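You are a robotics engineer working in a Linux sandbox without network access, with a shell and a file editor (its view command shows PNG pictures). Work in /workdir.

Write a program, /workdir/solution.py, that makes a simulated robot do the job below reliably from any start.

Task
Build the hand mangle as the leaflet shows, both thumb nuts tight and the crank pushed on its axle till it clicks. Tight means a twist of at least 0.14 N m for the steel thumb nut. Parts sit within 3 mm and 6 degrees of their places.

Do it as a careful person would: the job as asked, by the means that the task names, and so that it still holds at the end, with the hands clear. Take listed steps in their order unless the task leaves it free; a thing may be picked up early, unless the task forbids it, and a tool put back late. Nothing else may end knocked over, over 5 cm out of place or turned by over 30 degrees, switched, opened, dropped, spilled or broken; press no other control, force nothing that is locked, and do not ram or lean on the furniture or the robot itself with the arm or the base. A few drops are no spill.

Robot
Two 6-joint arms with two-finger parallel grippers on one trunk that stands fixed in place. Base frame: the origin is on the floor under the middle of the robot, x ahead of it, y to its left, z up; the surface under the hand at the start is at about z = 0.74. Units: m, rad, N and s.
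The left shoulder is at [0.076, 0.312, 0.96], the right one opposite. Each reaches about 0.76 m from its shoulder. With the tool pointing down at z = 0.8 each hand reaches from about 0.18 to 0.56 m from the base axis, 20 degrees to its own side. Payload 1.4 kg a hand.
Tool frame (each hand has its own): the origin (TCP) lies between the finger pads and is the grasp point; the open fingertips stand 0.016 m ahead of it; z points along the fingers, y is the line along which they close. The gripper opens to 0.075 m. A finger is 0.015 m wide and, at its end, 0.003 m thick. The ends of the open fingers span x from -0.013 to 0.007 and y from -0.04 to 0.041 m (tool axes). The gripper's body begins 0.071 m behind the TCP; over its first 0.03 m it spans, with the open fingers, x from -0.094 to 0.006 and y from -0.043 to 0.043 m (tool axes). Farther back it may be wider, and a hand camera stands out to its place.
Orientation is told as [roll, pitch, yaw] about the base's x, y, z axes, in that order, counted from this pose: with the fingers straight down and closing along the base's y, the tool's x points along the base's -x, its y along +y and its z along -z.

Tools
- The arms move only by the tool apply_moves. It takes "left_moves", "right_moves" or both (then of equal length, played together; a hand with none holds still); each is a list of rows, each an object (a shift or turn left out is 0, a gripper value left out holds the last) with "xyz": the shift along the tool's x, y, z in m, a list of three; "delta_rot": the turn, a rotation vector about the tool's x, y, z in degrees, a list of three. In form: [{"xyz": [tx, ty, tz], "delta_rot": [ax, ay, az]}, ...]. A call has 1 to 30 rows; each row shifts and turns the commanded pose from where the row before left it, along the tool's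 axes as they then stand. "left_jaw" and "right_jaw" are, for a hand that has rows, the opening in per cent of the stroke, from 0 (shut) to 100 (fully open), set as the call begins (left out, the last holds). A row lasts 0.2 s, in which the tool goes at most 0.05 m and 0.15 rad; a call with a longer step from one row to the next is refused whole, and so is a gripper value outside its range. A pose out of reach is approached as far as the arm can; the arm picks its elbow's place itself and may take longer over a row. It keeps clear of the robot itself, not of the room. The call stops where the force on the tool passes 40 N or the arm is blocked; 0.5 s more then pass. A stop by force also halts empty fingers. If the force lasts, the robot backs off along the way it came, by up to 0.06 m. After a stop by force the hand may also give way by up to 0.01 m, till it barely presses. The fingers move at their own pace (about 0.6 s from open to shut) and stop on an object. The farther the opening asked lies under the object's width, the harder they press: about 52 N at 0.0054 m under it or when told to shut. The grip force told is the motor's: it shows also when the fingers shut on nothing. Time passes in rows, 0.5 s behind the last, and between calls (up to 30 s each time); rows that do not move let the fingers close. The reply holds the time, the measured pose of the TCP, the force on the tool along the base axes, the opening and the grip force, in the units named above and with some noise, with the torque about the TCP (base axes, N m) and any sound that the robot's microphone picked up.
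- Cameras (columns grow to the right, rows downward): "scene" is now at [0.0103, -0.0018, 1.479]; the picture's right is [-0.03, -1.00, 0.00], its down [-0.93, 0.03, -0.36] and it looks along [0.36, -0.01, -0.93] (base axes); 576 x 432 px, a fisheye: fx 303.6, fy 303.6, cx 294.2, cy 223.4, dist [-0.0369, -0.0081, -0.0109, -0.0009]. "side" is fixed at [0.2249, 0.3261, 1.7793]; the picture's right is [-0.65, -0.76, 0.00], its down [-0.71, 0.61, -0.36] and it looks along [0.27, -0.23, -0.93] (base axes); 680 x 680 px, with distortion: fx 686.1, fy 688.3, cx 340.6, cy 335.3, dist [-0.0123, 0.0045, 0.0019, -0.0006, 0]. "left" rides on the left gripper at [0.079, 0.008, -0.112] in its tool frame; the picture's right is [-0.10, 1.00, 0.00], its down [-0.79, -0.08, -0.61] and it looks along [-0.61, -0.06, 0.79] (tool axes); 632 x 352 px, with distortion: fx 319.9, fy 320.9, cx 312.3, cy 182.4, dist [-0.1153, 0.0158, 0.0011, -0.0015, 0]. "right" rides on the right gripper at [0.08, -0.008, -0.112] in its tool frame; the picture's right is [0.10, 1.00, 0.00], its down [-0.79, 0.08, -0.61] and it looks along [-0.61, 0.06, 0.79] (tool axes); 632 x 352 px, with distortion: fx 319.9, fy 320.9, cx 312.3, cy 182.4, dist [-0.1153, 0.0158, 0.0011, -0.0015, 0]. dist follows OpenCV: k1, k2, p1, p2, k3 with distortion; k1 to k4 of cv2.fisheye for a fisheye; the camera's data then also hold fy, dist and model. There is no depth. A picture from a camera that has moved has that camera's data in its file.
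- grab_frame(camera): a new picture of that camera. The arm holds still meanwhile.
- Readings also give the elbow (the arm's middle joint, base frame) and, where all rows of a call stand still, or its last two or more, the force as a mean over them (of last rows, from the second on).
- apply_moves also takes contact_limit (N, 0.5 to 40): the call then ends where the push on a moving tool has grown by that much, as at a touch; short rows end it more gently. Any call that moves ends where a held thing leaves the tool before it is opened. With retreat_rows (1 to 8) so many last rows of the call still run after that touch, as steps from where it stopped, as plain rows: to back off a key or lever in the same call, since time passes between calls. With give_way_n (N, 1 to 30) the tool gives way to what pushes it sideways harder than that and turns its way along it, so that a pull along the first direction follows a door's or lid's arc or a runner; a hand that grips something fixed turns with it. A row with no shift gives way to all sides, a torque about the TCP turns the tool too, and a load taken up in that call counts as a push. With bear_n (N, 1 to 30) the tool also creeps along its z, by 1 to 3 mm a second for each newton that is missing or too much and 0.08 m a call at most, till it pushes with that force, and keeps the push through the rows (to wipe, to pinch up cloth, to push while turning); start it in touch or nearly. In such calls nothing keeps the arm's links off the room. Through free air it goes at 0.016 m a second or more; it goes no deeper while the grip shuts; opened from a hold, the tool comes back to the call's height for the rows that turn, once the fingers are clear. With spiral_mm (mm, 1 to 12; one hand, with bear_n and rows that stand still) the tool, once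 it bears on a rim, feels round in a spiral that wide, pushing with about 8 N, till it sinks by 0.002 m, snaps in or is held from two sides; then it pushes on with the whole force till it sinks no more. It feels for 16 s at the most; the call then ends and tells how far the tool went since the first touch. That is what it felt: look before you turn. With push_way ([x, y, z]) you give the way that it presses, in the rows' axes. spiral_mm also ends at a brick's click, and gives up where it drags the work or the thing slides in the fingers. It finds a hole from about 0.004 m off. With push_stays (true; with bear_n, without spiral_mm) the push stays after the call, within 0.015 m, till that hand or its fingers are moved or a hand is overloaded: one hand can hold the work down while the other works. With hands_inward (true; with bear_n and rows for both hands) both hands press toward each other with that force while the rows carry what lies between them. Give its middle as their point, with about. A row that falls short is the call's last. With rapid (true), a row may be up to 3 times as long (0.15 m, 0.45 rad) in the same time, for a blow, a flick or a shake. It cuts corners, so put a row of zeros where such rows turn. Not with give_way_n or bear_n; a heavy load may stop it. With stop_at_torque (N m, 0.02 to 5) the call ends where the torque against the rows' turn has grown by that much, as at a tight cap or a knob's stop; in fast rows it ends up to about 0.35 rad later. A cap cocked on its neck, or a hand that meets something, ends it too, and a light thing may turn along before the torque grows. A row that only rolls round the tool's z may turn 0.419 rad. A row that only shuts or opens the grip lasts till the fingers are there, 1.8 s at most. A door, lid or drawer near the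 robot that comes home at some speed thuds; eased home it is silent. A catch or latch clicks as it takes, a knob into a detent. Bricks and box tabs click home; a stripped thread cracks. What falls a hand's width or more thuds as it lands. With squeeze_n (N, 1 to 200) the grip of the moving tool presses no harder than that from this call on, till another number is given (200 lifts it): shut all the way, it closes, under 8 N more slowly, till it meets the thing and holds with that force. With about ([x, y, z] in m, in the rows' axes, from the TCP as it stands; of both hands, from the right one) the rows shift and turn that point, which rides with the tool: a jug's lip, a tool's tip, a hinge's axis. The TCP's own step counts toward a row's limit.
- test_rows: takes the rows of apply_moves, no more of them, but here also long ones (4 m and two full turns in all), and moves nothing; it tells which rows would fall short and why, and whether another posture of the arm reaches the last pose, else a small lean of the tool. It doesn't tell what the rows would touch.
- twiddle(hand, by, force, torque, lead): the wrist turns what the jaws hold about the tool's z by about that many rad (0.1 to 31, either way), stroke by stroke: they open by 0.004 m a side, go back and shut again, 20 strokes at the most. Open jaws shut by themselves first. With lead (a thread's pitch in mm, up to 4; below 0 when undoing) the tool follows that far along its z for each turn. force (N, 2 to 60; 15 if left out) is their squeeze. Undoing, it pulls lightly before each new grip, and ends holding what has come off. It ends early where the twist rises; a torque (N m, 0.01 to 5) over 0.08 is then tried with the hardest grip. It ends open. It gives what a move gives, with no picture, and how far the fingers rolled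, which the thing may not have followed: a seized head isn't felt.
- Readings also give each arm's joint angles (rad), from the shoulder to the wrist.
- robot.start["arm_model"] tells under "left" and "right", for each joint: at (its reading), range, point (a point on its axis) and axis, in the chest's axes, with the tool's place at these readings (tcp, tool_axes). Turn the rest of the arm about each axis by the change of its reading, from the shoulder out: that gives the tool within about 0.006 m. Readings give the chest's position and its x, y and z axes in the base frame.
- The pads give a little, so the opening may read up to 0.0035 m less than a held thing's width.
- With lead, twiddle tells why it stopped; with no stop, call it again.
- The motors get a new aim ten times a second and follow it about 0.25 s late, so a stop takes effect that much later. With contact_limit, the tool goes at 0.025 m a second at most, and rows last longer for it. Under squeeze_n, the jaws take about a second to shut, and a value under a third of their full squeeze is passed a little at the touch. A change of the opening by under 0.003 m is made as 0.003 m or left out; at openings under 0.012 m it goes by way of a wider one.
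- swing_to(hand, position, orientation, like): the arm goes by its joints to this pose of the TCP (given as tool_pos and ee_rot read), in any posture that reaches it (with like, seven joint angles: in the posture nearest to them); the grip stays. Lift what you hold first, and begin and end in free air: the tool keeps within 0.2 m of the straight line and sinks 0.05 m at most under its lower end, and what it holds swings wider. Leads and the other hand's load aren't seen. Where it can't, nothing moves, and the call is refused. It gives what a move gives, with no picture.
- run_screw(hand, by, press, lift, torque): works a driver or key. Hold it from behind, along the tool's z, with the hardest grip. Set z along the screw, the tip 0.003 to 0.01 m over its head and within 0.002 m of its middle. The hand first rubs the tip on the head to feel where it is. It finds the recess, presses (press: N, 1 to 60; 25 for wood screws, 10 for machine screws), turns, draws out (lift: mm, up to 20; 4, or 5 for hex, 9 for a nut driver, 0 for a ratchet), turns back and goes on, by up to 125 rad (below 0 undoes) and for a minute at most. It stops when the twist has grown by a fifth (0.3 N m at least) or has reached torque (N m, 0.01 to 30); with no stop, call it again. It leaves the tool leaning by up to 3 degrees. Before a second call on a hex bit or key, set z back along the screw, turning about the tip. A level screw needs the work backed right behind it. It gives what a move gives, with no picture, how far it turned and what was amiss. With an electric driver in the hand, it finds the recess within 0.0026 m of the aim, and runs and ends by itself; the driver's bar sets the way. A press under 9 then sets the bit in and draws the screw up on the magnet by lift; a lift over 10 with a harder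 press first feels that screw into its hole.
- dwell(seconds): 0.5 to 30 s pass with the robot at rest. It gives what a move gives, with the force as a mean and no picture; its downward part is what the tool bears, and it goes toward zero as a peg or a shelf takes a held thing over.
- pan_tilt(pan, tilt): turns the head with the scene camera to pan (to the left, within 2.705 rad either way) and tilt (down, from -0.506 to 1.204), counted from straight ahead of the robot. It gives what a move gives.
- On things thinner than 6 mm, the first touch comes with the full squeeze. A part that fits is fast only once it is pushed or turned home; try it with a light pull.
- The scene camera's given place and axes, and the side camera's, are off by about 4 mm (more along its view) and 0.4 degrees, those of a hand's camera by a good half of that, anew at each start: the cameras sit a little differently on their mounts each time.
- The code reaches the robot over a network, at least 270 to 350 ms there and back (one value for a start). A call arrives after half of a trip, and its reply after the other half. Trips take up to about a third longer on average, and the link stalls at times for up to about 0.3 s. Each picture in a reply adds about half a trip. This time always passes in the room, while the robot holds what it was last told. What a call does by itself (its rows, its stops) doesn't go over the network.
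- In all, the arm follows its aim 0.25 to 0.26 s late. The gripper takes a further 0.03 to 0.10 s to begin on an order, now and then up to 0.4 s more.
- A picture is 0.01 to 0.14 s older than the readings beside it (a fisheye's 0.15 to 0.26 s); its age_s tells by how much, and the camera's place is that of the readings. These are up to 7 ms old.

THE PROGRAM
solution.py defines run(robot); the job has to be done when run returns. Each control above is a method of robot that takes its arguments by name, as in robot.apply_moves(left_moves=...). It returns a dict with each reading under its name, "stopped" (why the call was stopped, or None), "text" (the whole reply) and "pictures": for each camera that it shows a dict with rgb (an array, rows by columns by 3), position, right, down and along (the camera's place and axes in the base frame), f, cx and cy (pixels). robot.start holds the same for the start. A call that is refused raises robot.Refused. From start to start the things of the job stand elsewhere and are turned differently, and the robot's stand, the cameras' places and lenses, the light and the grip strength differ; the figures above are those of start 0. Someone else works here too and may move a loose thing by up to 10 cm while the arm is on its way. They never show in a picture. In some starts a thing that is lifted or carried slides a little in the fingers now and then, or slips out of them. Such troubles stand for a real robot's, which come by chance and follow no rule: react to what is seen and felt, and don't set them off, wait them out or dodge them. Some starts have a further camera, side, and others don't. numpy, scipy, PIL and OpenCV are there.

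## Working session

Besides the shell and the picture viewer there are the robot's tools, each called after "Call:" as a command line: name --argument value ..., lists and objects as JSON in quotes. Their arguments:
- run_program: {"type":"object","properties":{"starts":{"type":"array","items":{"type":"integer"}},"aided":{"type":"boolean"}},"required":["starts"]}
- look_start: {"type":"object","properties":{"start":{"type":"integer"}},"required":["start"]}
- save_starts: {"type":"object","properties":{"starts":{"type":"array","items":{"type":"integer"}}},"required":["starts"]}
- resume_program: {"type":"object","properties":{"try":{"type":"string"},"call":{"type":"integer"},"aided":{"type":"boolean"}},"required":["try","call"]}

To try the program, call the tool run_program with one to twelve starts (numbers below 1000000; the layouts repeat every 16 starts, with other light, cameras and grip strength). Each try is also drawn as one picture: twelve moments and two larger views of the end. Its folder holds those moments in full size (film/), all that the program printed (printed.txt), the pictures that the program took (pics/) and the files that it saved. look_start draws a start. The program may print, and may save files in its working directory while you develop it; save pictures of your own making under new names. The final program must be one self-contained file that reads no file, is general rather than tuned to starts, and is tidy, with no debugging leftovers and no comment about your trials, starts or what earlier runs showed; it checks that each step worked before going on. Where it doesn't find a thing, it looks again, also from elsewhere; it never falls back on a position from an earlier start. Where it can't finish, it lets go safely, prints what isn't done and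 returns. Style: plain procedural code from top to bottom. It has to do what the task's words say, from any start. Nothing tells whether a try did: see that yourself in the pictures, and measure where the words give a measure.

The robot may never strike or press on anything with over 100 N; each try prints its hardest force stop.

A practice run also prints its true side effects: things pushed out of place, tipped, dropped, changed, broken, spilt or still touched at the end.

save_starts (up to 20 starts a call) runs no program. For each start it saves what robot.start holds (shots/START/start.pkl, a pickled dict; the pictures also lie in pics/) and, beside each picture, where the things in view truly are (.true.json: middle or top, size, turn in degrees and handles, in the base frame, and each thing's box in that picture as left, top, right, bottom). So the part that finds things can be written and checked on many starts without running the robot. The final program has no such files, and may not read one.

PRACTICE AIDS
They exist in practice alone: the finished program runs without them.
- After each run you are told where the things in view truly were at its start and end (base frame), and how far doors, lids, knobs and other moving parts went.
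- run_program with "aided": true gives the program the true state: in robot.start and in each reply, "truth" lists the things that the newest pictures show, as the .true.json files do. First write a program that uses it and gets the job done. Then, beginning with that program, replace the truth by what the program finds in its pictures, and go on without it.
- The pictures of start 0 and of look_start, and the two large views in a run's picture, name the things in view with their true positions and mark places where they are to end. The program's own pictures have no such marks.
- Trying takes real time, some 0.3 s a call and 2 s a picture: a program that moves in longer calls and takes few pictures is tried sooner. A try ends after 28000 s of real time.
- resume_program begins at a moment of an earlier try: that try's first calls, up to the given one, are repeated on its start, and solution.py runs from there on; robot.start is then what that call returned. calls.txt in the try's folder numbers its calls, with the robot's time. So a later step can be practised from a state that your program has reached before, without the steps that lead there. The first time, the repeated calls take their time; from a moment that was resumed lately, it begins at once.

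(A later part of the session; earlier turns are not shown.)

```bash
cd /workdir && cat src/j_building.py src/k_run.py
```

```text
# ---------------------------------------------------------------- putting a part in its seat

GUIDE = dict(lower_bearing='frame', lower_roller='lower_bearing', upper_roller='frame', upper_bearing='frame',
             buffer='upper_bearing', crank='upper_roller')
GIVE = .12 * MM  # how far the readings run on for each newton of push
LEAN_IN = dict(pan=4 * DEG, upper_bearing=7 * DEG)  # parts whose edges are not chamfered enter with one edge first
NEAR_ENOUGH = dict(pan=.0025, nut=.0025, crank=.003, upper_bearing=.004, buffer=.007)  # the bar presses the buffers home
NUDGES = grid(np.arange(-14, 15), np.arange(-14, 15)) * .3 * MM


def seat_of(step):
    """The step's seat, shifted as the parts that guide it are."""
    kind, seat = SEATS[step][0], own_pose('base') @ SEATS[step][1]
    shifts = []
    for name in built_in():
        nominal = own_pose('base') @ things[name]['seat']
        if KINDS[name] == GUIDE.get(kind) and nominal[1, 3] * seat[1, 3] > -.002:
            V = move(nominal, shape_of(name)['V'])
            point = np.clip(seat[:3, 3], V.min(0), V.max(0))
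            shifts.append(move(own_pose(name) @ inv(nominal), point) - point)
    return shift(np.mean(shifts or [np.zeros(3)], axis=0) * [1, 1, kind == 'crank']) @ seat


def seating(name, step, plan, gap=0):
    """The tool pose at which the held part is so far before its seat; a leaning part has its low edge nearer the middle."""
    kind = KINDS[name]
    T = carrying(name, seat_poses(kind, seat_of(step)), plan['goal'], EY if kind == 'crank' else AXIS.get(kind))
    lean = about(seat_of(step)[:3, 3], turn(EY, plan['lean']))
    return shift(-way_in(kind) * gap - np.sign(plan['lean']) * .003 * EX) @ lean @ T


def leading_points(name, T):
    """The points of a held part, in the tool, that lead when the tool is at T."""
    kind = KINDS[name]
    V = move(own_pose(name), shape_of(name)['V'])
    ahead = move(T, V) @ way_in(kind)
    return V[ahead > ahead.max() - .008]


def gap_left(name, step, plan):
    T = seating(name, step, plan)
    return -miss(plan['hand'], T, leading_points(name, T)).mean(0) @ way_in(KINDS[name])


def waiting_pose(name, step, plan):
    """A roomy place from which the held part can come before its guides."""
    hand, kind = plan['hand'], KINDS[name]
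    offsets = grid([0, -.008, .008], [.026, .04, .055, .07]) @ [EX, -way_in(kind)]
    T = shift(offsets) @ seating(name, step, plan, ENTRY[kind] * MM)
    room = np.minimum(joints(hand, T, False)[1], .05)
    return T[(clearance(T, laden_balls(hand), obstacles(hand), .022) + room - .05 * np.abs(offsets).sum(1)).argmax()]


def watch(robot, name, step, plan):
    """Has the free hand look on from where it stays out of the way. Returns the hands that see the part."""
    hand, other = plan['hand'], OTHER[plan['hand']]
    entry, seated = seating(name, step, plan, ENTRY[KINDS[name]] * MM), seating(name, step, plan, plan['drop'])
    stations = joints(hand, np.array([tool(hand), entry, seated, seated @ at(z=-60)]))[0]
    target = move((entry + seated) / 2 @ own_pose(name), shape_of(name)['mid'])
    score, q = vantage(other, name, target, insight(imagined(hand, tool(hand)), name),
                       obstacles(other) + [body for q in stations for body in arm_zone(hand, q)])
    if score < 5:
        return [hand]
    look_from(robot, other, q)
    return [hand, other]


def line_up(robot, name, step, plan, nudge):
    """Brings the held part just before its guides, again and again until the pictures show it in line.
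    Returns how far it is off the way to its seat."""
    hand, way = plan['hand'], way_in(KINDS[name])

    def in_line(tolerance):
        T = seating(name, step, plan)
        return np.linalg.norm(np.cross(miss(hand, T, leading_points(name, T)) - nudge, way), axis=1).max() < tolerance * MM

    for count in range(4):
        for again in range(3):
            glide(robot, hand, run_up(hand, shift(nudge) @ seating(name, step, plan, (ENTRY[KINDS[name]] + 6) * MM), way, .012))
            if in_line(.6 + .2 * (count + again)):
                break
        if not check_grip(robot, name, plan['eyes']):
            raise Stopped('the part does not look right')
        if in_line(.8 + .25 * count):
            break
    T = seating(name, step, plan)
    return miss(hand, T, leading_points(name, T)).mean(0)


def best_lean(name, step, plan):
    """Toward which side a part had best lean as it enters; 0 if it need not, or cannot."""
    kind = KINDS[name]
    if kind not in LEAN_IN:
        return 0
    leans = np.array(BOTH) * LEAN_IN[kind]
    T = np.array([[seating(name, step, dict(plan, lean=lean), (ENTRY[kind] + gap) * MM) for gap in (-3, 20)] for lean in leans])
    score = ease(plan['hand'], T, np.full((2, 2), plan['width']), surroundings([name]))
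    return leans[(score - .1 * strain(plan['hand'], T[:, 0])).argmax()] * (score.max() > 0)


def slide_in(robot, name, step, plan):
    """Sets a leaning part on the rim of its guide, slides it till its low edge meets the guide's wall, and rights it."""
    hand, entry, side = plan['hand'], ENTRY[KINDS[name]] * MM, np.sign(plan['lean']) * EX
    point = leading_points(name, tool(hand)).mean(0)
    play(robot, {hand: pushing(hand, at(z=-(gap_left(name, step, plan) - entry) / MM - 1) @ tool(hand), -1.5 * EZ, point, .002)})
    play(robot, {hand: pushing(hand, shift(.005 * side) @ tool(hand), 2 * side - 2 * EZ, point, .001)})
    plan['lean'] = 0
    T = seating(name, step, plan, min(gap_left(name, step, plan), entry - .002))
    play(robot, {hand: pushing(hand, T, side - 2.5 * EZ, point, .003)})


def sink(robot, name, step, plan, end):
    """Moves the held part into its guides, pressing where it sticks. Returns how far from end it stays."""
    hand, way = plan['hand'], way_in(KINDS[name])
    entry, force, gap = ENTRY[KINDS[name]] * MM, 0, gap_left(name, step, plan)
    least, more = gap, 1.5 if KINDS[name] in SQUEEZE else 4
    for _ in range(20):
        inside = gap < entry - .004
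        if gap < end + .001 or force > (3 if inside else 1) * more:
            break
        advance = .001 if force else min(gap - end + .001, .03 if inside else gap - entry + .007)
        T = seating(name, step, plan, gap - advance) if inside else shift(way * advance) @ tool(hand)
        play(robot, {hand: pushing(hand, T, force * way, leading_points(name, T).mean(0))})
        gap = gap_left(name, step, plan)
        progress, least = least - gap, min(least, gap)
        force = 0 if progress > (.002 if force else advance - .003 - .3 * advance * inside) and progress > .001 else force + more
    return gap - end + GIVE * force


def insert(robot, name, step, plan):
    """Brings a held part into its guides, as far as the fingers can follow. Where it does not go in,
    the next try is at the likeliest place left."""
    hand, kind = plan['hand'], KINDS[name]
    way, entry = way_in(kind), ENTRY[kind] * MM
    across = np.array([EX, np.cross(EX, way)])
    fits = np.exp(-(np.linalg.norm(NUDGES[:, None] - NUDGES, axis=2) / .0012) ** 4)
    chance = np.exp(-.5 * (NUDGES ** 2).sum(1) / .0013 ** 2)
    world['intent'] = hand, plan['goal']
    travel(robot, hand, joints(hand, waiting_pose(name, step, plan))[0])
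    plan['eyes'] = watch(robot, name, step, plan)
    world['intent'] = hand, plan['goal']
    check_grip(robot, name, plan['eyes'])
    jams = 0
    for count in range(8):
        score, drop = seat_ease(hand, kind, seating(name, step, plan)[None], np.array([plan['width']]), surroundings([name]))
        if score[0] < -.7:
            raise Stopped('the part has slid too far')
        end = plan['drop'] = drop[0]
        plan['lean'] = best_lean(name, step, plan) if count % 3 < 2 else 0
        off = across @ line_up(robot, name, step, plan, NUDGES[(fits @ chance).argmax()] @ across)
        if plan['lean']:
            slide_in(robot, name, step, plan)
        left = sink(robot, name, step, plan, end)
        for _ in range(2):
            if .0025 < left < entry - end - .005:
                straight(robot, hand, seating(name, step, plan, min(end + left + .008, entry - .003)), .004)
                jolt(.6)
                check_grip(robot, name, plan['eyes'])
                left = sink(robot, name, step, plan, end)
        if kind in SQUEEZE:
            check_grip(robot, name, plan['eyes'])
            left = gap_left(name, step, plan) - end
        jams += left < entry - end - .005 and kind != 'crank'
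        if left < NEAR_ENOUGH.get(kind, .005) or jams > 1:
            return True
        chance *= 1 - .8 * fits[np.linalg.norm(NUDGES - off, axis=1).argmin()]
        jolt(.6)
        straight(robot, hand, shift(way * (gap_left(name, step, plan) - entry - .012)) @ tool(hand), .008)
    return False


def displacement(name):
    """How far a built-in part is from its seat, at most. Along its stud, pin or axle it may still be on its way."""
    V, kind = telling_points(name) * (KINDS[name] != 'crank'), KINDS[name]
    off = move(own_pose(name), V) - move(own_pose('base') @ things[name]['seat'], V)
    leniency = dict(nut=[1, 1, .15], buffer=[.6, .6, .3], crank=[1, .15, 1], bar=[.8, .8, .6],
                    lower_roller=[1, .6, 1], upper_roller=[1, .5, 1]).get(kind, 1)
    return np.linalg.norm(off * leniency, axis=1).max()


def sits(robot, name, eyes, sigma):
    """Looks whether a part is in its seat, from further places while a doubt is left."""
    pictures = [look(robot, hand) for hand in eyes]
    while True:
        if KINDS[name] == 'crank':
            choose(pictures, name, turns(EY, 36))
            pictures = [digest(pic) for pic in pictures]
        match, amount = confirm(pictures, name, sigma)
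        if match > .4 and amount > 15 and displacement(name) < .0025:
            return True
        if len(pictures) > 3:
            return match > .3 and displacement(name) < .0032
        known = sum(insight(pic, name) for pic in pictures)
        options = {hand: vantage(hand, name, middle(name), known, obstacles(hand)) for hand in SIDE}
        hand = max(options, key=lambda hand: options[hand][0])
        look_from(robot, hand, options[hand][1])
        pictures.append(look(robot, hand))


def release(robot, name, step, plan):
    """Lets a part go in its guides and looks whether it sits."""
    hand, kind = plan['hand'], KINDS[name]
    stays = gap_left(name, step, plan) * (kind in ('nut', 'buffer', 'crank'))
    T = seating(name, step, plan) @ own_pose(name)
    let_go(robot, hand, plan['width'] + RELEASE_WIDER)
    put(name, shift(-way_in(kind) * stays) @ T, spread(1, 15), seat=SEATS[step][1] @ inv(seat_of(step)) @ T)
    jolt(.6)
    if not sits(robot, name, plan['eyes'], np.array([2, 2, 3 + plan['drop'] / MM / 2, 60, 60, 60]) * 1e-3):
        things[name]['seat'] = None
    return things[name]['seat'] is not None


def next_part(robot, step):
    """The part for a step, if it can be found: of two, the one that lies more to the seat's side."""
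    kind, seat = SEATS[step]
    names = [name for name in KINDS if KINDS[name] == kind and name not in built_in()]
    found = [name for name in names if name in things or find(robot, name)]
    return max(found, key=lambda name: middle(name) @ [-.2, np.sign(seat[1, 3]), 0], default=None)


def try_step(robot, step):
    """One attempt at a step of the leaflet. Tells whether it is done."""
    name = next_part(robot, step)
    if name is None:
        return False
    plan = direct_plan(name, step)
    kind, seat = SEATS[step]
    wanted = min(.45, plan['ideal'] - .3) - .15 * world['staged'].count((name, 0))
    if plan['score'] < max(wanted, -1) and restage(robot, name, step):
        return False
    if plan['score'] < -1:
        doubt(name)
        return False
    if kind == 'upper_bearing':
        make_room(robot, np.sign(seat[1, 3]))
    if name not in things or not pick(robot, name, plan):
        return False
    world['clicks'] = 0
    if not insert(robot, name, step, plan):
        raise Stopped('does not go in')
    if kind == 'nut':
        start_thread(robot, step, plan)
    return release(robot, name, step, plan)


def check_below(robot, step):
    """Looks whether the parts that a step builds on are still in their seats."""
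    kind, seat = SEATS[step]
    below = [other for other, _ in SEATS[:step] if other != kind][-1:]
    for name in built_in():
        if KINDS[name] in below and things[name]['seat'][1, 3] * seat[1, 3] > -.002:
            if not sits(robot, name, [view(robot, middle(name), .2)['hand']], spread(3, 60)):
                things[name]['seat'] = None
    return True


def in_jig(name):
    return name in JIG_PLACES and np.linalg.norm(middle(name) - move(JIG_PLACES[name], shape_of(name)['mid'])) < .025


def lies_well(name, later):
    """Whether a thing lies flat on the board, where it will ride along and can be taken afterwards."""
    T, (x, y, z) = own_pose(name), middle(name) / MM
    flat = move(T, shape_of(name)['V'])[:, 2].min() > -.002 and np.abs(T[2, :3]).max() > .99
    rolls = KINDS[name] in ('nut', 'buffer') and abs(T[2, 2]) < .9
    inside = BOARD_X[0] + 8 < x < BOARD_X[1] - 12 and BOARD_Y[0] + 8 < y < BOARD_Y[1] - 8
    others = {other for other in loose() if not in_jig(other)}
    in_the_way = any(handle_plan(hand, later, others - {name})['score'] < min(.6, .8 * handle_plan(hand, later, others)['score']) for hand in SIDE)
    return flat and inside and not rolls and not in_the_way and max(pick_table(hand, name, later)[0].max() for hand in SIDE) > .4


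def gather(robot, name, later):
    """One attempt to have a thing lie well on the board. Tells whether nothing more is to be done for it."""
    if name not in things and not find(robot, name) or in_jig(name) or lies_well(name, later):
        return True
    steps = [step for step, (kind, seat) in enumerate(SEATS) if kind == KINDS[name]]
    return not restage(robot, name, steps[-int(middle(name)[1] < 0)], later)


def recover(robot):
    """Frees the hands after a stop, each time in another way."""
    for count in range(7):
        shun()
        with contextlib.suppress(robot.Refused, *TROUBLES):
            return free_hands(robot, count > 3)


def persist(robot, attempts, action, *arguments):
    """Repeats an action until it tells of success."""
    for _ in range(attempts):
        try:
            if action(robot, *arguments):
                return True
        except (robot.Refused, *TROUBLES):
            recover(robot)
    return False


# ---------------------------------------------------------------- the job

WORK = inv(at(420, 28, 751) @ turn(EZ, -6 * DEG))  # where the robot stands on the board while it builds


def clear_away(robot):
    for hand in SIDE:
        park(robot, hand)
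    return True


def prepare(robot):
    """Finds the kit, lays the parts so that they ride along, and draws the board within reach. Returns what failed."""
    play(robot, {hand: between([arm['q'], raised(arm['q'], .1), park_pose(hand)], np.r_[.5, np.linspace(1, 2, 14), 2, 2])
                 for hand, arm in arms.items()})
    if not find_board(robot):
        return 'the work board was not found'
    persist(robot, 2, survey)
    for _ in range(2):
        persist(robot, 2, find_all)
        for name in sorted(loose(), key=lambda name: -shape_of(name)['radius']):
            persist(robot, 6, gather, name, stand() @ inv(WORK))
    if len(things) < len(KINDS):
        return 'not all parts were found'
    world['home'] = stand()
    if not persist(robot, 3, drag_board, WORK, .006):
        return 'the work board could not be drawn within reach'


def next_job():
    """The first thing of the leaflet that is not done: its words, its action and that action's arguments."""
    for step, (kind, seat) in enumerate(SEATS):
        for name in built_in() if kind == 'apron' else []:
            if KINDS[name] == 'nut' and name not in world['tight']:
                return 'tightening the thumb nut', tighten, name
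        if not filling(step):
            return 'putting in the ' + kind.replace('_', ' '), try_step, step
    return None if world['clicks'] else ('pressing the crank home', press_crank)


def build(robot):
    """Follows the leaflet. Returns what failed."""
    tries = collections.Counter()
    while job := next_job():
        tries[job] += 1
        if tries[job] > 12:
            return job[0] + ' failed; the steps after it are not done'
        if job[1] is try_step and tries[job] in (5, 9):
            persist(robot, 2, check_below, job[2])
        else:
            persist(robot, 1, *job[1:])


def run(robot):
    begin(robot.start)
    failed = prepare(robot) or build(robot)
    if world['home'] is not None and not persist(robot, 3, drag_board, at(x=8) @ world['home'], .012):
        print('The work board is not back in its place.')
    persist(robot, 3, clear_away)
    print(f'Not done: {failed}.' if failed else 'The mangle is built.')
```

```bash
cd /workdir && cat dev/harness.py dev/x_second.py dev/t_p.py dev/logs.py dev/t_d.py dev/s.sh; ls; ls runs 2>/dev/null | head; df -h /workdir | tail -1
```

```text
# ================= dev harness (never in the final program)
import pickle, copy, time as _time, os, json, traceback
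np.set_printoptions(precision=1, suppress=True, linewidth=200)
TimeUp = type('TimeUp', (Exception,), {})
DEV = dict(began=_time.time(), minutes=115, calls=0, time=0, log=None, truth=None)


def _state():
    return dict(world=world, things=things, arms=arms)


def record(kind, **data):
    if DEV['log'] is None:
        DEV['log'] = open('log.pkl', 'wb')
    pickle.dump(dict(kind=kind, call=DEV['calls'], time=DEV['time'], **data), DEV['log'])
    DEV['log'].flush()


class Spy:
    def __init__(self, robot):
        self.robot, self.start, self.Refused = robot, robot.start, robot.Refused
        record('start', reply=robot.start)

    def __getattr__(self, name):
        def call(**k):
            if _time.time() - DEV['began'] > DEV['minutes'] * 60:
                say('OUT OF TIME')
                raise TimeUp()
            r = getattr(self.robot, name)(**k)
            DEV['calls'] += 1
            DEV['time'] = r.get('time', DEV['time'])
            if name == 'grab_frame':
                DEV['truth'] = r.get('truth')
                for t in DEV['truth'] or []:
                    if t['name'] == 'pressure bar' and abs(t['centre'][2] - .766) < .0015 and 'bar' in things and not things['bar']['hand'] and not DEV.get('bar_moved'):
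                        DEV['board'] = shift(t['centre']) @ turn(EZ, ((t['yaw'] + 180) % 180 - 90) * DEG) @ at(190, 10, -15)
            DEV['bar_moved'] = DEV.get('bar_moved') or 'bar' in things and things['bar']['hand']
            if name == 'grab_frame':
                record('picture', reply=r, state=_state(), camera=k['camera'])
            else:
                record('move', name=name, reply=r, aims={h: a['aim'] for h, a in arms.items()},
                       options={a: b for a, b in k.items() if not a.endswith('_moves')},
                       rows={a: b for a, b in k.items() if a.endswith('_moves')})
            if r.get('heard'):
                say('HEARD', r['heard'])
            DEV['reply'] = r if name != 'grab_frame' else DEV.get('reply')
            if 'stop_at_torque' in k:
                DEV['twist'] = r
            if name == 'apply_moves' and 'out of reach' in r['text']:
                say('SHORT', [l for l in r['text'].split('\n') if 'out of reach' in l][0][:150])
            if r.get('stopped'):
                say('STOPPED', name, r['stopped'])
            return r
        return call


def say(*a):
    print(f"[{DEV['calls']} {DEV['time']:.0f}s]", *a, file=open("say.txt", "a"))


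TRUE_NAMES = dict(pan='drip pan', frame='side frame', lower_bearing='lower bearing', upper_bearing='upper bearing', buffer='rubber buffer',
                  lower_roller='lower roller', upper_roller='upper roller', bar='pressure bar', apron='feed apron', nut='steel thumb nut', crank='mangle crank')


def true_of(name):
    """the nearest true thing of that kind, in the board's frame"""
    T = DEV['truth'] or []
    if 'board' not in DEV or name not in things:
        return None
    c = [(move(inv(DEV['board']), np.array(t['centre'])), t) for t in T if t['name'] == TRUE_NAMES.get(KINDS[name])]
    if not c:
        return None
    p, t = min(c, key=lambda o: np.linalg.norm(o[0] - middle(name)))
    return f"true {p * 1e3} yaw {t['yaw']} tilt {t['tilt']} est-true {(middle(name) - p) * 1e3}"


def _watch(name, after):
    inner = globals()[name]

    def outer(*a, **k):
        try:
            r = inner(*a, **k)
        except Stopped as e:
            if not getattr(e, 'said', False):
                say('Stopped in', name, e)
                e.said = True
            raise
        try:
            after(r, *a, **k)
        except Exception as e:
            say('watch failed', name, repr(e))
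        return r
    globals()[name] = outer


def _lateral(name, step, plan):
    T = seating(name, step, plan)
    m = miss(plan['hand'], T, leading_points(name, T))
    return m.mean(0) * 1e3, round(np.linalg.norm(np.cross(m, way_in(KINDS[name])), axis=1).max() * 1e3, 1)


def _lean(T):
    return round(np.degrees(np.arccos(np.clip(-T[2, 2], -1, 1))))


_watch('find', lambda r, robot, name: say('find', name, r, r and middle(name) * 1e3, true_of(name)))
_watch('direct_plan', lambda p, name, step, later=None: say('PLAN', step, name, p['hand'], 'score %.2f/%.2f' % (p['score'], p['ideal']), 'w %.0f' % (p['width'] * 1e3), 'drop', p['drop'], 'lean', _lean(own_pose(name) @ p['take']), _lean(p['goal'])))
_watch('staging_plan', lambda p, name, step, later=None: say('STAGE', name, middle(name) * 1e3, 'up', own_pose(name)[2, :3], p and (p['hand'], float(round(p['score'], 1)), p['rest'][:3, 3] * 1e3, p['rest'][2, :3], _lean(own_pose(name) @ p['take']), _lean(p['goal']))))
_watch('come_to', lambda r, robot, hand, name, plan: r or say(' come_to failed', name, name in things and middle(name) * 1e3))
_watch('pick', lambda r, robot, name, plan: say(' pick', r, 'o %.1f' % (arms[plan['hand']]['opening'] * 1e3)))
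_watch('lay_down', lambda r, robot, name, plan: say(' laid', name in things and middle(name) * 1e3, true_of(name)))
_watch('retrace', lambda r, pics, name, sigma, least=.15, rating=0: r[1] > least and say(' retrace', name, np.array(r) * 10))
_watch('vantage', lambda r, hand, name, *a: say(' vantage', hand, '%.1f' % r[0]))
_watch('check_grip', lambda r, robot, name, eyes: r or say(' grip looks wrong', true_of(name)))
_watch('line_up', lambda r, robot, name, step, plan, nudge: say(' lined', nudge * 1e3, *_lateral(name, step, plan), [round(float(p['matches'].get(name, (0, 0))[0]), 2) for p in album[-2:]], true_of(name)))
_watch('sink', lambda r, robot, name, step, plan, end: say(' sink %.1f' % (r * 1e3), *_lateral(name, step, plan)))
_watch('release', lambda r, robot, name, step, plan: say(' RELEASE', name, r, r and round(displacement(name) * 1e3, 1), true_of(name)))
_watch('drag_board', lambda r, robot, goal, tol: say('DRAG', r, board_error(goal) * 1e3, untwist(inv(stand())) * 1e3, DEV.get('board', np.eye(4))[:3, 3] * 1e3))
_watch('haul', lambda r, robot, grips, step, forces: say(' haul', np.array(list(forces.values())), *[miss(h, grips[h], PINCH_AT * EZ) * 1e3 for h in SIDE], untwist(inv(stand()))[[0, 1, 5]] * 1e3, [_lean(tool(h)) for h in SIDE]))
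_watch('sits', lambda r, robot, name, eyes, sigma: r or say(' does not sit', name, round(displacement(name) * 1e3, 1), middle(name) * 1e3, true_of(name)))
_watch('make_room', lambda r, robot, side: say(' room', side, true_of('upper_roller')))
_watch('poke', lambda T, robot, hand, point, way, force: say(' poke', hand, miss(hand, T, TIP) * 1e3, T[:3, 2] * 10))
_watch('play_together', lambda r, robot, paths: 'crank' in built_in() and not DEV.get('homing') and say(' push', *[np.r_[move(tool(h), TIP) * 1e3, r[h + '_contact_force']] for h in SIDE]))
_watch('press_crank', lambda r, robot: say('PRESS', r))
_watch('wind', lambda r, robot, hand, centre, sense: say(' wind', sense, 'roll %.2f' % arms[hand]['q'][5], (middle(held(hand)) - centre) * 1e3))
_watch('tighten', lambda r, robot, name: say('TIGHTEN', name, r, true_of(name), true_of('bar')))
_watch('stroke', lambda r, robot, hand, name, fine: say(' stroke', int(fine), r, 'tq', np.array(DEV['twist'][hand + '_torque']) * 100, 'F', np.array(DEV['twist'][hand + '_contact_force']), 'o %.1f' % (DEV['twist'][hand + '_opening'] * 1e3), 'h %.1f' % (nut_height(name) * 1e3), true_of(name)))
_watch('slide_in', lambda r, robot, name, step, plan: say(' slid in %.1f' % (gap_left(name, step, plan) * 1e3), *_lateral(name, step, plan)))
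_watch('putting_plan', lambda p, name: say(' putting', name, p['rest'][:3, 3] * 1e3, p['rest'][2, :3]))
_watch('check_below', lambda r, robot, step: say(' checked below', step, len(built_in())))
_watch('try_step', lambda *a: None)
_watch('gather', lambda *a: None)
_watch('free_hands', lambda *a: say('freed'))


RESUME = None


def mark(what, **data):
    import resource
    say('MARK', what, data.get('step', ''), 'real %.0f cpu %.0f MB %.0f' % (_time.time() - DEV['began'], _time.process_time(), resource.getrusage(0).ru_maxrss / 1024))
    record('mark', state=_state(), what=what, dev={k: DEV[k] for k in ('board', 'bar_moved') if k in DEV}, **data)


def resume():
    for k, v in RESUME['state'].items():
        globals()[k].clear()
        globals()[k].update(v)
    DEV.update(RESUME['dev'], calls=RESUME['call'])
    return RESUME


_drag_board, _run, _next_job, _persist = drag_board, run, next_job, persist


def drag_board(robot, goal, tolerance):
    DEV['homing'] = goal is not WORK
    mark('drag' if goal is WORK else 'home', step=0 if goal is WORK else 99)
    r = _drag_board(robot, goal, tolerance)
    robot.grab_frame(camera='scene')
    return r


def next_job():
    job = _next_job()
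    mark('step', step=job and (job[2:] or ('press',))[0])
    return job


def persist(robot, attempts, action, *arguments):
    def told(*a):
        try:
            return action(*a)
        except (LookupError, ValueError):
            say('TROUBLE', traceback.format_exc()[-700:])
            raise
        except robot.Refused as e:
            say('REFUSED', str(e)[:300])
            raise
    return _persist(robot, attempts, told, *arguments)


_prepare = prepare


def prepare(robot):
    if RESUME:
        R = resume()
        return None if R['what'] != 'drag' or persist(robot, 3, drag_board, WORK, .006) else 'drag'
    return _prepare(robot)


def run(robot):
    try:
        _run(Spy(robot))
        mark('end')
    except TimeUp:
        print('time up', len(built_in()))
    except Exception:
        say(traceback.format_exc())
        print('crash', traceback.format_exc()[-200:])
        if DEV.get('mock'):
            raise
"""state of a run at a call, for planning tests"""
import sys,logs,sol,time
from sol import *
np.set_printoptions(precision=2,suppress=True,linewidth=200)
def at_call(run,start,call):
    L=logs.read(run,start);begin(L[0]['reply'])
    r=[r for r in L if r['kind'] in('picture','mark') and r['call']<=call][-1];logs.restore(r['state']);return L
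def tell():
    print({n:(middle(n)[:2]*1e3).round().astype(int).tolist() for n in loose()})
import pickle,glob,numpy as np,copy
import sol
def read(run,start):
    out=[]
    with open(glob.glob(f'/workdir/runs/{int(run):03d}_start{start}*/log.pkl')[0],'rb') as f:
        while True:
            try: out.append(pickle.load(f))
            except (EOFError,pickle.UnpicklingError): return out
def restore(state):
    for k,v in copy.deepcopy(state).items():
        d=getattr(sol,k);d.clear();d.update(v)
class Tape:
    """hands recorded pictures to take_picture"""
    def __init__(s,rec=None): s.rec=rec
    def grab_frame(s,camera): return s.rec['reply']
    def pan_tilt(s,**k): return s.last
    def dwell(s,**k): return s.last
def replay(L):
    """re-runs the belief over a survey log; yields each hand picture before it is digested"""
    sol.begin(L[0]['reply']);tape=Tape()
    for rec in L[1:]:
        if rec['kind']=='move':
            sol.note(rec['reply']);tape.last=rec['reply']
            for h,a in rec['aims'].items(): sol.arms[h]['aim']=a
        elif rec['kind']=='picture':
            tape.rec=rec
            if rec['camera']=='scene': sol.find_board(tape)
            else: yield sol.take_picture(tape,rec['camera'])
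NAMES={'drip pan':'pan','side frame':'frame','lower bearing':'lower_bearing','upper bearing':'upper_bearing','rubber buffer':'buffer','lower roller':'lower_roller','upper roller':'upper_roller','pressure bar':'bar','feed apron':'apron','steel thumb nut':'nut','mangle crank':'crank'}
def layout(s):
    """true middles on the board at the start: (kind, middle, yaw, tilt), and the board origin"""
    import json
    out=[]
    for f in glob.glob(f'/workdir/shots/{s%16}/pics/*.true.json'):
        for t in json.load(open(f))['things']:
            if t['name'] in NAMES and not any(o['centre']==t['centre'] for o in out): out.append(t)
    o=np.array([t['centre'] for t in out if t['name']=='pressure bar'][0])+[.19,.01,-.015]
    return [(NAMES[t['name']],np.array(t['centre'])-o,t['yaw'],t['tilt']) for t in out],o
"""survey detection against the truth"""
import sys,time;sys.path.insert(0,'/workdir/dev')
from sol import *
import logs,draw,pickle
np.set_printoptions(precision=1,suppress=True,linewidth=200)
rows=[]
for s in map(int,sys.argv[2:]):
    truth,o=logs.layout(s);t0=time.time()
    album=[digest(pic) for pic in logs.replay(logs.read(7,s))][:8];out=[]
    for name in sorted(KINDS,key=lambda n:-shape_of(n)['radius']):
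        if name in things: continue
        world['votes']=[];kind=KINDS[name]
        if not discover(name,album): out.append(f"{name} NOT FOUND {max([v[0] for v in world['votes']]+[0]):.2f}");continue
        T=where(name);m=middle(name)
        d,yaw,tilt=min(((np.linalg.norm(m-p),y,t) for kk,p,y,t in truth if kk==kind))
        mytilt=np.arccos(T[2,2].clip(-1,1))/DEG;myyaw=np.arctan2(T[1,0],T[0,0])/DEG
        vs=sorted(world['votes'],key=lambda v:-v[0])
        far=[v[0] for v in vs if min(np.linalg.norm(move(v[1],SHAPES[kind]['mid'])-p) for kk,p,y,t in truth if kk==kind)>.03]
        dy=(myyaw-yaw+90*('bearing' in kind or kind in('pan','apron'))+90)%180-90
        bad=d>.004 or abs(mytilt-tilt)>8 and not(kind=='buffer' and abs(180-mytilt-tilt)<8) or kind not in('nut','buffer','crank') and abs(dy)>6
        out.append(f"{name[:3]} {vs[0][0]:.2f}"+(f"/{far[0]:.2f}" if far and far[0]>.1 else '')+(f" [d{d*1e3:.0f} t{mytilt:.0f}/{tilt:.0f} y{dy:.0f}]" if bad else ''))
        if bad:
            for pic in album:
                M=inv(camera(pic))@T;C=move(M,SHAPES[kind]['mid'])
                if in_picture(pic,C) and name in visible_edges(pic,bodies(pic),[name]) and C[2]<.4:
                    uv=project(pic,C);r=max(35,SHAPES[kind]['radius']*pic['f']/C[2]);rows.append(draw.label(draw.overlay(pic,90/r,[name],None,np.r_[uv-r,uv+r])[:180,:180].copy(),f'{s} {name}'))
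    print(s,'%.0fs'%(time.time()-t0),', '.join(out),flush=True)
pickle.dump(rows,open(f'/workdir/dev/det{sys.argv[1]}.pkl','wb'))
#!/bin/bash
# s.sh run start [from-call]
grep -v -E "haul|vantage|MARK|retrace|\] find .* True" /workdir/runs/$1_start$2/say.txt | awk -v a=${3:-0} '{n=substr($1,2)+0; if (n>=a) print}' | sed -E 's/np\.float64//g; s/array//g; s/ +/ /g; s/\[ /[/g; s/ \]/]/g' | sed -E "s/ \(the readings.*|; the commanded.*//; s/est-true/e/; s/lined \[0. 0. 0.\]/lined/" | uniq -f2 | cut -c1-200
__pycache__
dev
mk
pics
runs
shots
solution.py
src
start0
v
002_start0
003_start0
004_start0
005_start0
005_start3
005_start5
006_start0
006_start3
006_start5
007_start1
/dev/vda        252G   18G   64G  22% /
```

```bash
cd /workdir && dev/s.sh 017 29 | head -40; echo ------; dev/s.sh 017 20 | head -40; echo -----; dev/s.sh 017 26 | head -30
```

```text
[31 62s] STAGE apron [0.2 -254.9 27.9] up [0. -0. 1.] None
[31 62s] STAGE upper_bearing_1 [-263.1 45.9 7.8] up [-0.6 -0. 0.8] ('left', 6.5, ([-168., 150., 0.]), ([0., 0., 1.]), 4, 30)
[40 123s] pick True o 24.9
[48 139s] laid [-169.4 151. 13.9] true [-169. 151. 14.] yaw -90.0 tilt 0 e [-0.4 -0. -0.1]
[48 139s] STAGE buffer_2 [-240.1 -255. 8.] up [0. 0. 1.] ('right', 6.6, ([-200., -266., 0.]), ([0., 0., 1.]), 0, 0)
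[55 168s] pick True o 16.5
[63 181s] laid [-201.3 -267. 8.] true [-201. -267. 8.] yaw -18.0 tilt 0 e [-0.3 0. 0.]
[63 181s] STAGE apron [-0.1 -255.3 27.8] up [0. 0. 1.] None
[71 211s] STOPPED apply_moves stopped in row 8 (right hand): the force on the tool passed its limit at 44 N
[71 211s] Stopped in drag_board stopped in row 8 (right hand): the force on the tool passed its limit at 44 N
[78 223s] freed
[87 246s] STOPPED apply_moves stopped in row 6 (right hand): the force on the tool passed its limit at 42 N
[87 246s] Stopped in drag_board stopped in row 6 (right hand): the force on the tool passed its limit at 42 N
[94 258s] freed
[103 282s] Stopped in drag_board no hold on the board
[107 288s] freed
[114 309s] Stopped in drag_board no hold on the board
[118 316s] freed
[125 335s] Stopped in drag_board no hold on the board
[129 341s] freed
[136 362s] Stopped in drag_board no hold on the board
[140 369s] freed
------
[31 64s] STAGE lower_bearing_2 [-261.5 86.8 4.5] up [0. -0.6 0.8] ('right', 6.4, ([-136., 150., 0.]), ([0., 0., 1.]), 0, 40)
[37 112s] pick True o 25.1
[45 129s] laid [-134.6 148.5 9.4] true [-134. 148. 9.] yaw 0.0 tilt 0 e [-0.6 0.5 0.4]
[45 129s] STAGE nut_2 [-248.5 -167.7 8.5] up [-0. -0. 1.] ('right', 6.8, ([-72., -330., 0.]), ([0., 0., 1.]), 0, 0)
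[51 148s] pick True o 23.4
[59 162s] laid [-71.3 -329.9 8.5] true [-72. -330. 8.] yaw 106.0 tilt 0 e [0.7 0.1 0.5]
[59 162s] STAGE buffer_2 [-114.9 -399.4 -2.9] up [0. 0. 1.] ('right', 6.8, ([-136., -330., 0.]), ([0., 0., 1.]), 0, 0)
[65 184s] pick True o 17.5
[73 196s] laid [-136. -328.7 8.] true [-136. -329. 8.] yaw -18.0 tilt 0 e [-0. 0.3 0.]
[108 275s] DRAG True 2.7233501567711556 [422.3 27.5 749.3 -0. 0. -107.7] [425. 25.1 751.]
[109 275s] PLAN 0 pan right score -5.37 w 56 drop 0.0 lean 10 10
[109 275s] STAGE pan [86.3 -362.3 9.1] up [0. -0. 1.] None
[109 275s] PLAN 0 pan right score -5.37 w 56 drop 0.0 lean 10 10
[109 275s] STAGE pan [86.3 -362.3 9.1] up [0. -0. 1.] None
[109 275s] PLAN 0 pan right score -5.37 w 56 drop 0.0 lean 10 10
[109 275s] STAGE pan [86.3 -362.3 9.1] up [0. -0. 1.] None
[109 275s] PLAN 0 pan right score -5.37 w 56 drop 0.0 lean 10 10
[109 275s] STAGE pan [86.3 -362.3 9.1] up [0. -0. 1.] None
[109 275s] checked below 0 0
[109 275s] PLAN 0 pan right score -5.37 w 56 drop 0.0 lean 10 10
[109 275s] STAGE pan [86.3 -362.3 9.1] up [0. -0. 1.] None
[109 275s] PLAN 0 pan right score -5.37 w 56 drop 0.0 lean 10 10
[109 275s] STAGE pan [86.3 -362.3 9.1] up [0. -0. 1.] None
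[109 275s] PLAN 0 pan right score -5.37 w 56 drop 0.0 lean 10 10
[109 275s] STAGE pan [86.3 -362.3 9.1] up [0. -0. 1.] None
[109 275s] checked below 0 0
[109 275s] PLAN 0 pan right score -5.37 w 56 drop 0.0 lean 10 10
[109 275s] STAGE pan [86.3 -362.3 9.1] up [0. -0. 1.] None
[109 275s] PLAN 0 pan right score -5.37 w 56 drop 0.0 lean 10 10
[109 275s] STAGE pan [86.3 -362.3 9.1] up [0. -0. 1.] None
[109 275s] PLAN 0 pan right score -5.37 w 56 drop 0.0 lean 10 10
[109 275s] STAGE pan [86.3 -362.3 9.1] up [0. -0. 1.] None
[140 343s] DRAG True 8.59812996621313 [528. -22.3 749. -0. 0. 3.7] [531. -26. 751.]
-----
[41 124s] STAGE apron [0. -255. 27.8] up [0. 0. 1.] ('right', 6.8, ([-136., 182., 0.]), ([0., 0., 1.]), 49, 49)
[47 150s] pick True o 39.9
[55 168s] laid [-134.2 180.1 27.8] true [-134. 180. 28.] yaw 0.0 tilt 0 e [-0.2 0.1 -0.2]
[55 168s] STAGE upper_bearing_1 [-246.4 -164.9 13.9] up [-0. 0. 1.] ('right', 6.7, ([-72., -330., 0.]), ([0., 0., 1.]), 0, 0)
[61 190s] pick True o 25.4
[69 204s] laid [-73.5 -331.4 13.9] true [-73. -331. 14.] yaw -60.0 tilt 0 e [-0.5 -0.4 -0.1]
[69 204s] STAGE upper_bearing_2 [-243.8 117.2 13.9] up [0. 0. 1.] ('right', 6.3, ([-104., -170., 0.]), ([0., 0., 1.]), 10, 10)
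[77 232s] pick True o 25.1
[85 246s] laid [-105.1 -169.8 13.9] true [-105. -170. 14.] yaw 0.0 tilt 0 e [-0.1 0.2 -0.1]
[85 246s] STAGE nut_2 [-268.7 -283.4 -2.5] up [0. 0. 1.] ('right', 6.5, ([-40., -170., 0.]), ([0., 0., 1.]), 10, 10)
[91 265s] pick True o 25.4
[94 273s] STOPPED apply_moves stopped in row 9 (right hand): the held thing left the tool
[94 273s] Stopped in lay_down stopped in row 9 (right hand): the held thing left the tool
[95 274s] freed
[100 286s] STAGE buffer_1 [-270.2 29. -3.] up [-0. -0. 1.] ('left', 6.3, ([-200., -170., 0.]), ([0., 0., 1.]), 20, 20)
[107 314s] pick True o 17.2
[115 331s] laid [-199.8 -170.4 8.] true [-200. -170. 8.] yaw -98.0 tilt 0 e [0.2 -0.4 0.]
[115 331s] STAGE buffer_2 [-265.6 -91.6 -1.1] up [0.3 0.9 -0.2] ('right', 5.5, ([-200. , -258. , 10.1]), ([-1., 0., 0.]), 12, 0)
[123 360s] pick True o 16.2
[131 375s] laid [-190.7 -277.6 10.1] true [-191. -277. 9.] yaw 179.0 tilt 98 e [0.3 -0.6 1.1]
[131 375s] STAGE buffer_2 [-190.7 -277.6 10.1] up [-1. 0. -0.1] ('right', 5.9, ([56., -202., 0.]), ([0., 0., 1.]), 26, 50)
[137 394s] pick True o 17.2
[145 410s] laid [56.3 -203.5 8.] true [55. -204. 8.] yaw 142.0 tilt 180 e [1.3 0.5 -0.]
[151 432s] Stopped in drag_board no hold on the board
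[155 438s] freed
[162 457s] Stopped in drag_board no hold on the board
[166 463s] freed
[172 478s] Stopped in drag_board no hold on the board
[176 485s] freed
[197 530s] DRAG True 7.996683347006974 [539.9 19.2 752.6 0. 0. 1.] [545. 20. 751.]
```

```bash
cd /workdir && dev/s.sh 017 16 | head -24; echo ------; dev/s.sh 017 19 | head -40; echo -----; dev/s.sh 017 21 | head -20
```

```text
[131 406s] find nut_2 False False None
[215 643s] STAGE apron [0.2 -255.1 27.6] up [0. -0. 1.] ('right', 5.2, ([-8., -170., 0.]), ([0., 0., 1.]), 30, 30)
[221 659s] pick True o 39.3
[229 673s] laid [-6.8 -172.4 27.9] true [-4. -172. 28.] yaw 0.0 tilt 0 e [-2.8 -0.4 -0.1]
[229 673s] STAGE lower_bearing_2 [-246.9 40. 9.6] up [-0. -0. 1.] ('right', 6.4, ([-168., -330., 0.]), ([0., 0., 1.]), 0, 0)
[235 696s] pick True o 25.6
[243 711s] laid [-169.6 -330.8 9.4] true [-170. -331. 9.] yaw 180.0 tilt 0 e [0.4 0.2 0.4]
[335 987s] find nut_2 False False None
[350 1031s] STAGE nut_2 [-130.5 -395.9 0.2] up [-0.1 0.8 0.6] ('right', 6.1, ([-136., -170., 0.]), ([0., 0., 1.]), 25, 30)
[357 1054s] pick True o 23.4
[365 1068s] laid [-135.7 -173.1 8.5] true [-141.9 -174.9 8.] yaw -70.0 tilt 0 e [6.2 1.8 0.5]
[402 1146s] DRAG True 5.321271386251849 [424.8 29.2 751.2 -0. 0. -101.8] [428.2 34.7 751.]
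[403 1146s] PLAN 0 pan right score 0.56 w 56 drop 0.0 lean 10 10
[411 1170s] pick True o 55.3
[420 1192s] lined [0.4 0. 9.9] 0.5 [0.63, 0.43] true [-4.8 -7.1 42.] yaw 84.0 tilt 3 e [2.8 7.1 -1.1]
[423 1200s] slid in -2.2 [2. -2.4 -2.2] 3.5
[423 1200s] sink -2.2 [2. -2.4 -2.2] 3.5
[428 1204s] RELEASE pan True 1.1 true [-2.6 -8.9 31.] yaw 84.0 tilt 0 e [2.7 9.7 0.2]
[428 1204s] PLAN 1 frame_1 left score 1.26 w 16 drop 0.0 lean 20 20
[436 1232s] pick True o 15.6
[444 1248s] lined [0.1 -0.4 139.6] 0.6 [0.87, 0.87] true [0.6 88.5 208.] yaw -96.0 tilt 1 e [0.1 7.7 0.6]
[452 1266s] sink 0.5 [0.5 -0.5 -0.4] 1.0
[457 1270s] RELEASE frame_1 True 0.8 true [-0.5 89.5 69.] yaw -96.0 tilt 0 e [0.2 7.5 0.1]
[457 1270s] PLAN 2 frame_2 left score 1.21 w 16 drop 0.0 lean 30 30
------
[167 502s] STAGE buffer_1 [-248.5 57.9 8.] up [0. 0. 1.] ('left', 6.8, ([-136., 150., 0.]), ([0., 0., 1.]), 0, 0)
[174 532s] pick True o 15.9
[182 546s] laid [-136.8 148.3 7.4] true [-137. 149. 8.] yaw 47.0 tilt 0 e [0.2 -0.7 -0.6]
[182 546s] STAGE buffer_2 [-277.9 -168.8 -3.] up [-0. 0. 1.] ('right', 6.6, ([-200., -266., 0.]), ([0., 0., 1.]), 0, 0)
[189 573s] pick True o 16.6
[197 587s] laid [-199.7 -266. 8.] true [-200. -266. 8.] yaw 22.0 tilt 180 e [0.3 0. 0.]
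[211 620s] STAGE apron [-278.4 451.7 16.9] up [-0. 0. 1.] None
[244 690s] DRAG True 9.92858468246146 [428.2 26.4 754.1 0. 0. -116.8] [427.8 23.8 751.]
[245 690s] PLAN 0 pan right score 0.33 w 56 drop 0.0 lean 0 0
[245 690s] STAGE pan [-34.7 -370.8 8.8] up [0. 0. 1.] ('right', 6.1, ([-8., -330., 0.]), ([0., 0., 1.]), 0, 0)
[253 714s] pick True o 55.1
[257 724s] Stopped in lay_down does not come down
[259 727s] putting pan [-40. -330. 0.] [0. 0. 1.]
[267 740s] laid [-31.1 -328.9 9.] true [-47.2 -328. 9.] yaw 174.0 tilt 0 e [16.1 -1. 0.]
[267 740s] freed
[267 740s] PLAN 0 pan right score 0.32 w 56 drop 0.0 lean 0 0
[267 740s] STAGE pan [-31.1 -328.9 9.] up [0. 0. 1.] ('right', 5.9, ([-8., -330., 0.]), ([0., 0., 1.]), 30, 30)
[273 754s] pick True o 55.1
[281 766s] laid [-9.7 -330.3 9.] true [-25.7 -330.4 9.] yaw 173.0 tilt 0 e [16.1 0. -0.]
[281 766s] PLAN 0 pan right score 0.28 w 56 drop 0.0 lean 0 0
[281 766s] STAGE pan [-9.7 -330.3 9.] up [-0. -0. 1.] ('right', 5.5, ([-8., -330., 0.]), ([0., 0., 1.]), 40, 40)
[287 780s] pick True o 54.8
[295 792s] laid [-8.3 -331. 9.] true [-22.8 -330. 9.] yaw 173.0 tilt 0 e [14.5 -1. 0.]
[295 792s] PLAN 0 pan right score 0.28 w 56 drop 0.0 lean 0 0
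[295 792s] STAGE pan [-8.3 -331. 9.] up [0. -0. 1.] ('right', 5.0, ([-8., -330., 0.]), ([0., 0., 1.]), 40, 40)
[301 806s] pick True o 54.8
[309 818s] laid [-9. -329.7 9.] true [-22.9 -329. 9.] yaw 173.0 tilt 0 e [13.9 -0.6 0.]
[309 818s] checked below 0 0
[309 818s] PLAN 0 pan right score 0.28 w 56 drop 0.0 lean 0 0
[309 818s] STAGE pan [-9. -329.7 9.] up [0. -0. 1.] ('right', 4.5, ([-8., -330., 0.]), ([0., 0., 1.]), 40, 40)
[316 836s] pick True o 55.1
[324 848s] laid [-8.7 -329.9 9.] true [-22.9 -329. 9.] yaw 174.0 tilt 0 e [14.1 -0.9 0.]
[324 848s] PLAN 0 pan right score 0.28 w 56 drop 0.0 lean 0 0
[324 848s] STAGE pan [-8.7 -329.9 9.] up [0. -0. 1.] ('right', 4.0, ([-8., -330., 0.]), ([0., 0., 1.]), 40, 40)
[330 862s] pick True o 54.8
[338 874s] laid [-10.7 -331.5 9.] true [-23.6 -331.1 9.] yaw 173.0 tilt 0 e [12.9 -0.4 0.]
[338 874s] PLAN 0 pan right score 0.28 w 56 drop 0.0 lean 0 0
[338 874s] STAGE pan [-10.7 -331.5 9.] up [0. -0. 1.] ('right', 3.5, ([-8., -330., 0.]), ([0., 0., 1.]), 40, 40)
[344 887s] pick True o 55.1
[352 899s] laid [-9.4 -330.1 9.] true [-21.9 -328.9 9.] yaw 173.0 tilt 0 e [12.5 -1.2 0.]
-----
[71 233s] STAGE apron [0.2 -255.2 27.8] up [0. -0. 1.] ('right', 5.2, ([-8., -170., 0.]), ([0., 0., 1.]), 10, 10)
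[77 258s] pick True o 39.2
[85 272s] laid [-10.5 -172. 27.8] true [-10. -172. 28.] yaw 0.0 tilt 0 e [-0.5 -0. -0.2]
[85 272s] STAGE upper_bearing_2 [-275.1 217.3 3.] up [-0. 0. 1.] ('left', 6.4, ([-104., 214., 0.]), ([0., 0., 1.]), 20, 20)
[92 300s] pick True o 25.3
[100 313s] laid [-105.3 214.7 13.9] true [-105. 214. 14.] yaw 0.0 tilt 0 e [-0.3 0.7 -0.1]
[100 313s] STAGE lower_bearing_2 [-248. 30.8 9.4] up [-0. 0. 1.] ('right', 6.5, ([-72., -330., 0.]), ([0., 0., 1.]), 10, 10)
[108 344s] pick True o 25.5
[116 360s] laid [-72.8 -329.7 9.4] true [-73. -329. 9.] yaw 150.0 tilt 0 e [0.2 -0.7 0.4]
[116 360s] STAGE nut_1 [-265.5 -187.9 1.2] up [-1. 0.1 -0.] ('left', 5.8, ([-203. , -260.8, 4.2]), ([-0.7, 0. , 0.7]), 8, 45)
[125 392s] pick True o 23.3
[133 409s] laid [-197.5 -267.6 10.3] true [-199. -267. 11.] yaw 40.0 tilt 45 e [1.5 -0.6 -0.7]
[133 409s] STAGE nut_1 [-197.5 -267.6 10.3] up [-0.7 0. 0.7] ('right', 5.4, ([-195.8, -258.6, 12.]), ([-1., 0., 0.]), 25, 20)
[138 429s] come_to failed nut_1 False
[138 429s] pick False o 39.6
[145 445s] STAGE nut_1 [-198.4 -267.8 10.2] up [-0.4 0.6 0.7] ('right', 5.4, ([-195.8, -258.6, 12.]), ([-1., 0., 0.]), 25, 20)
[151 466s] pick True o 23.8
[159 481s] laid [-195.1 -272.1 12.4] true [-195. -272. 12.] yaw -33.0 tilt 90 e [-0.1 -0.1 0.4]
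[159 481s] STAGE nut_1 [-195.1 -272.1 12.4] up [-1. 0. -0.] ('right', 5.5, ([56., -298., 0.]), ([0., 0., 1.]), 42, 50)
[166 507s] pick True o 24.0
```

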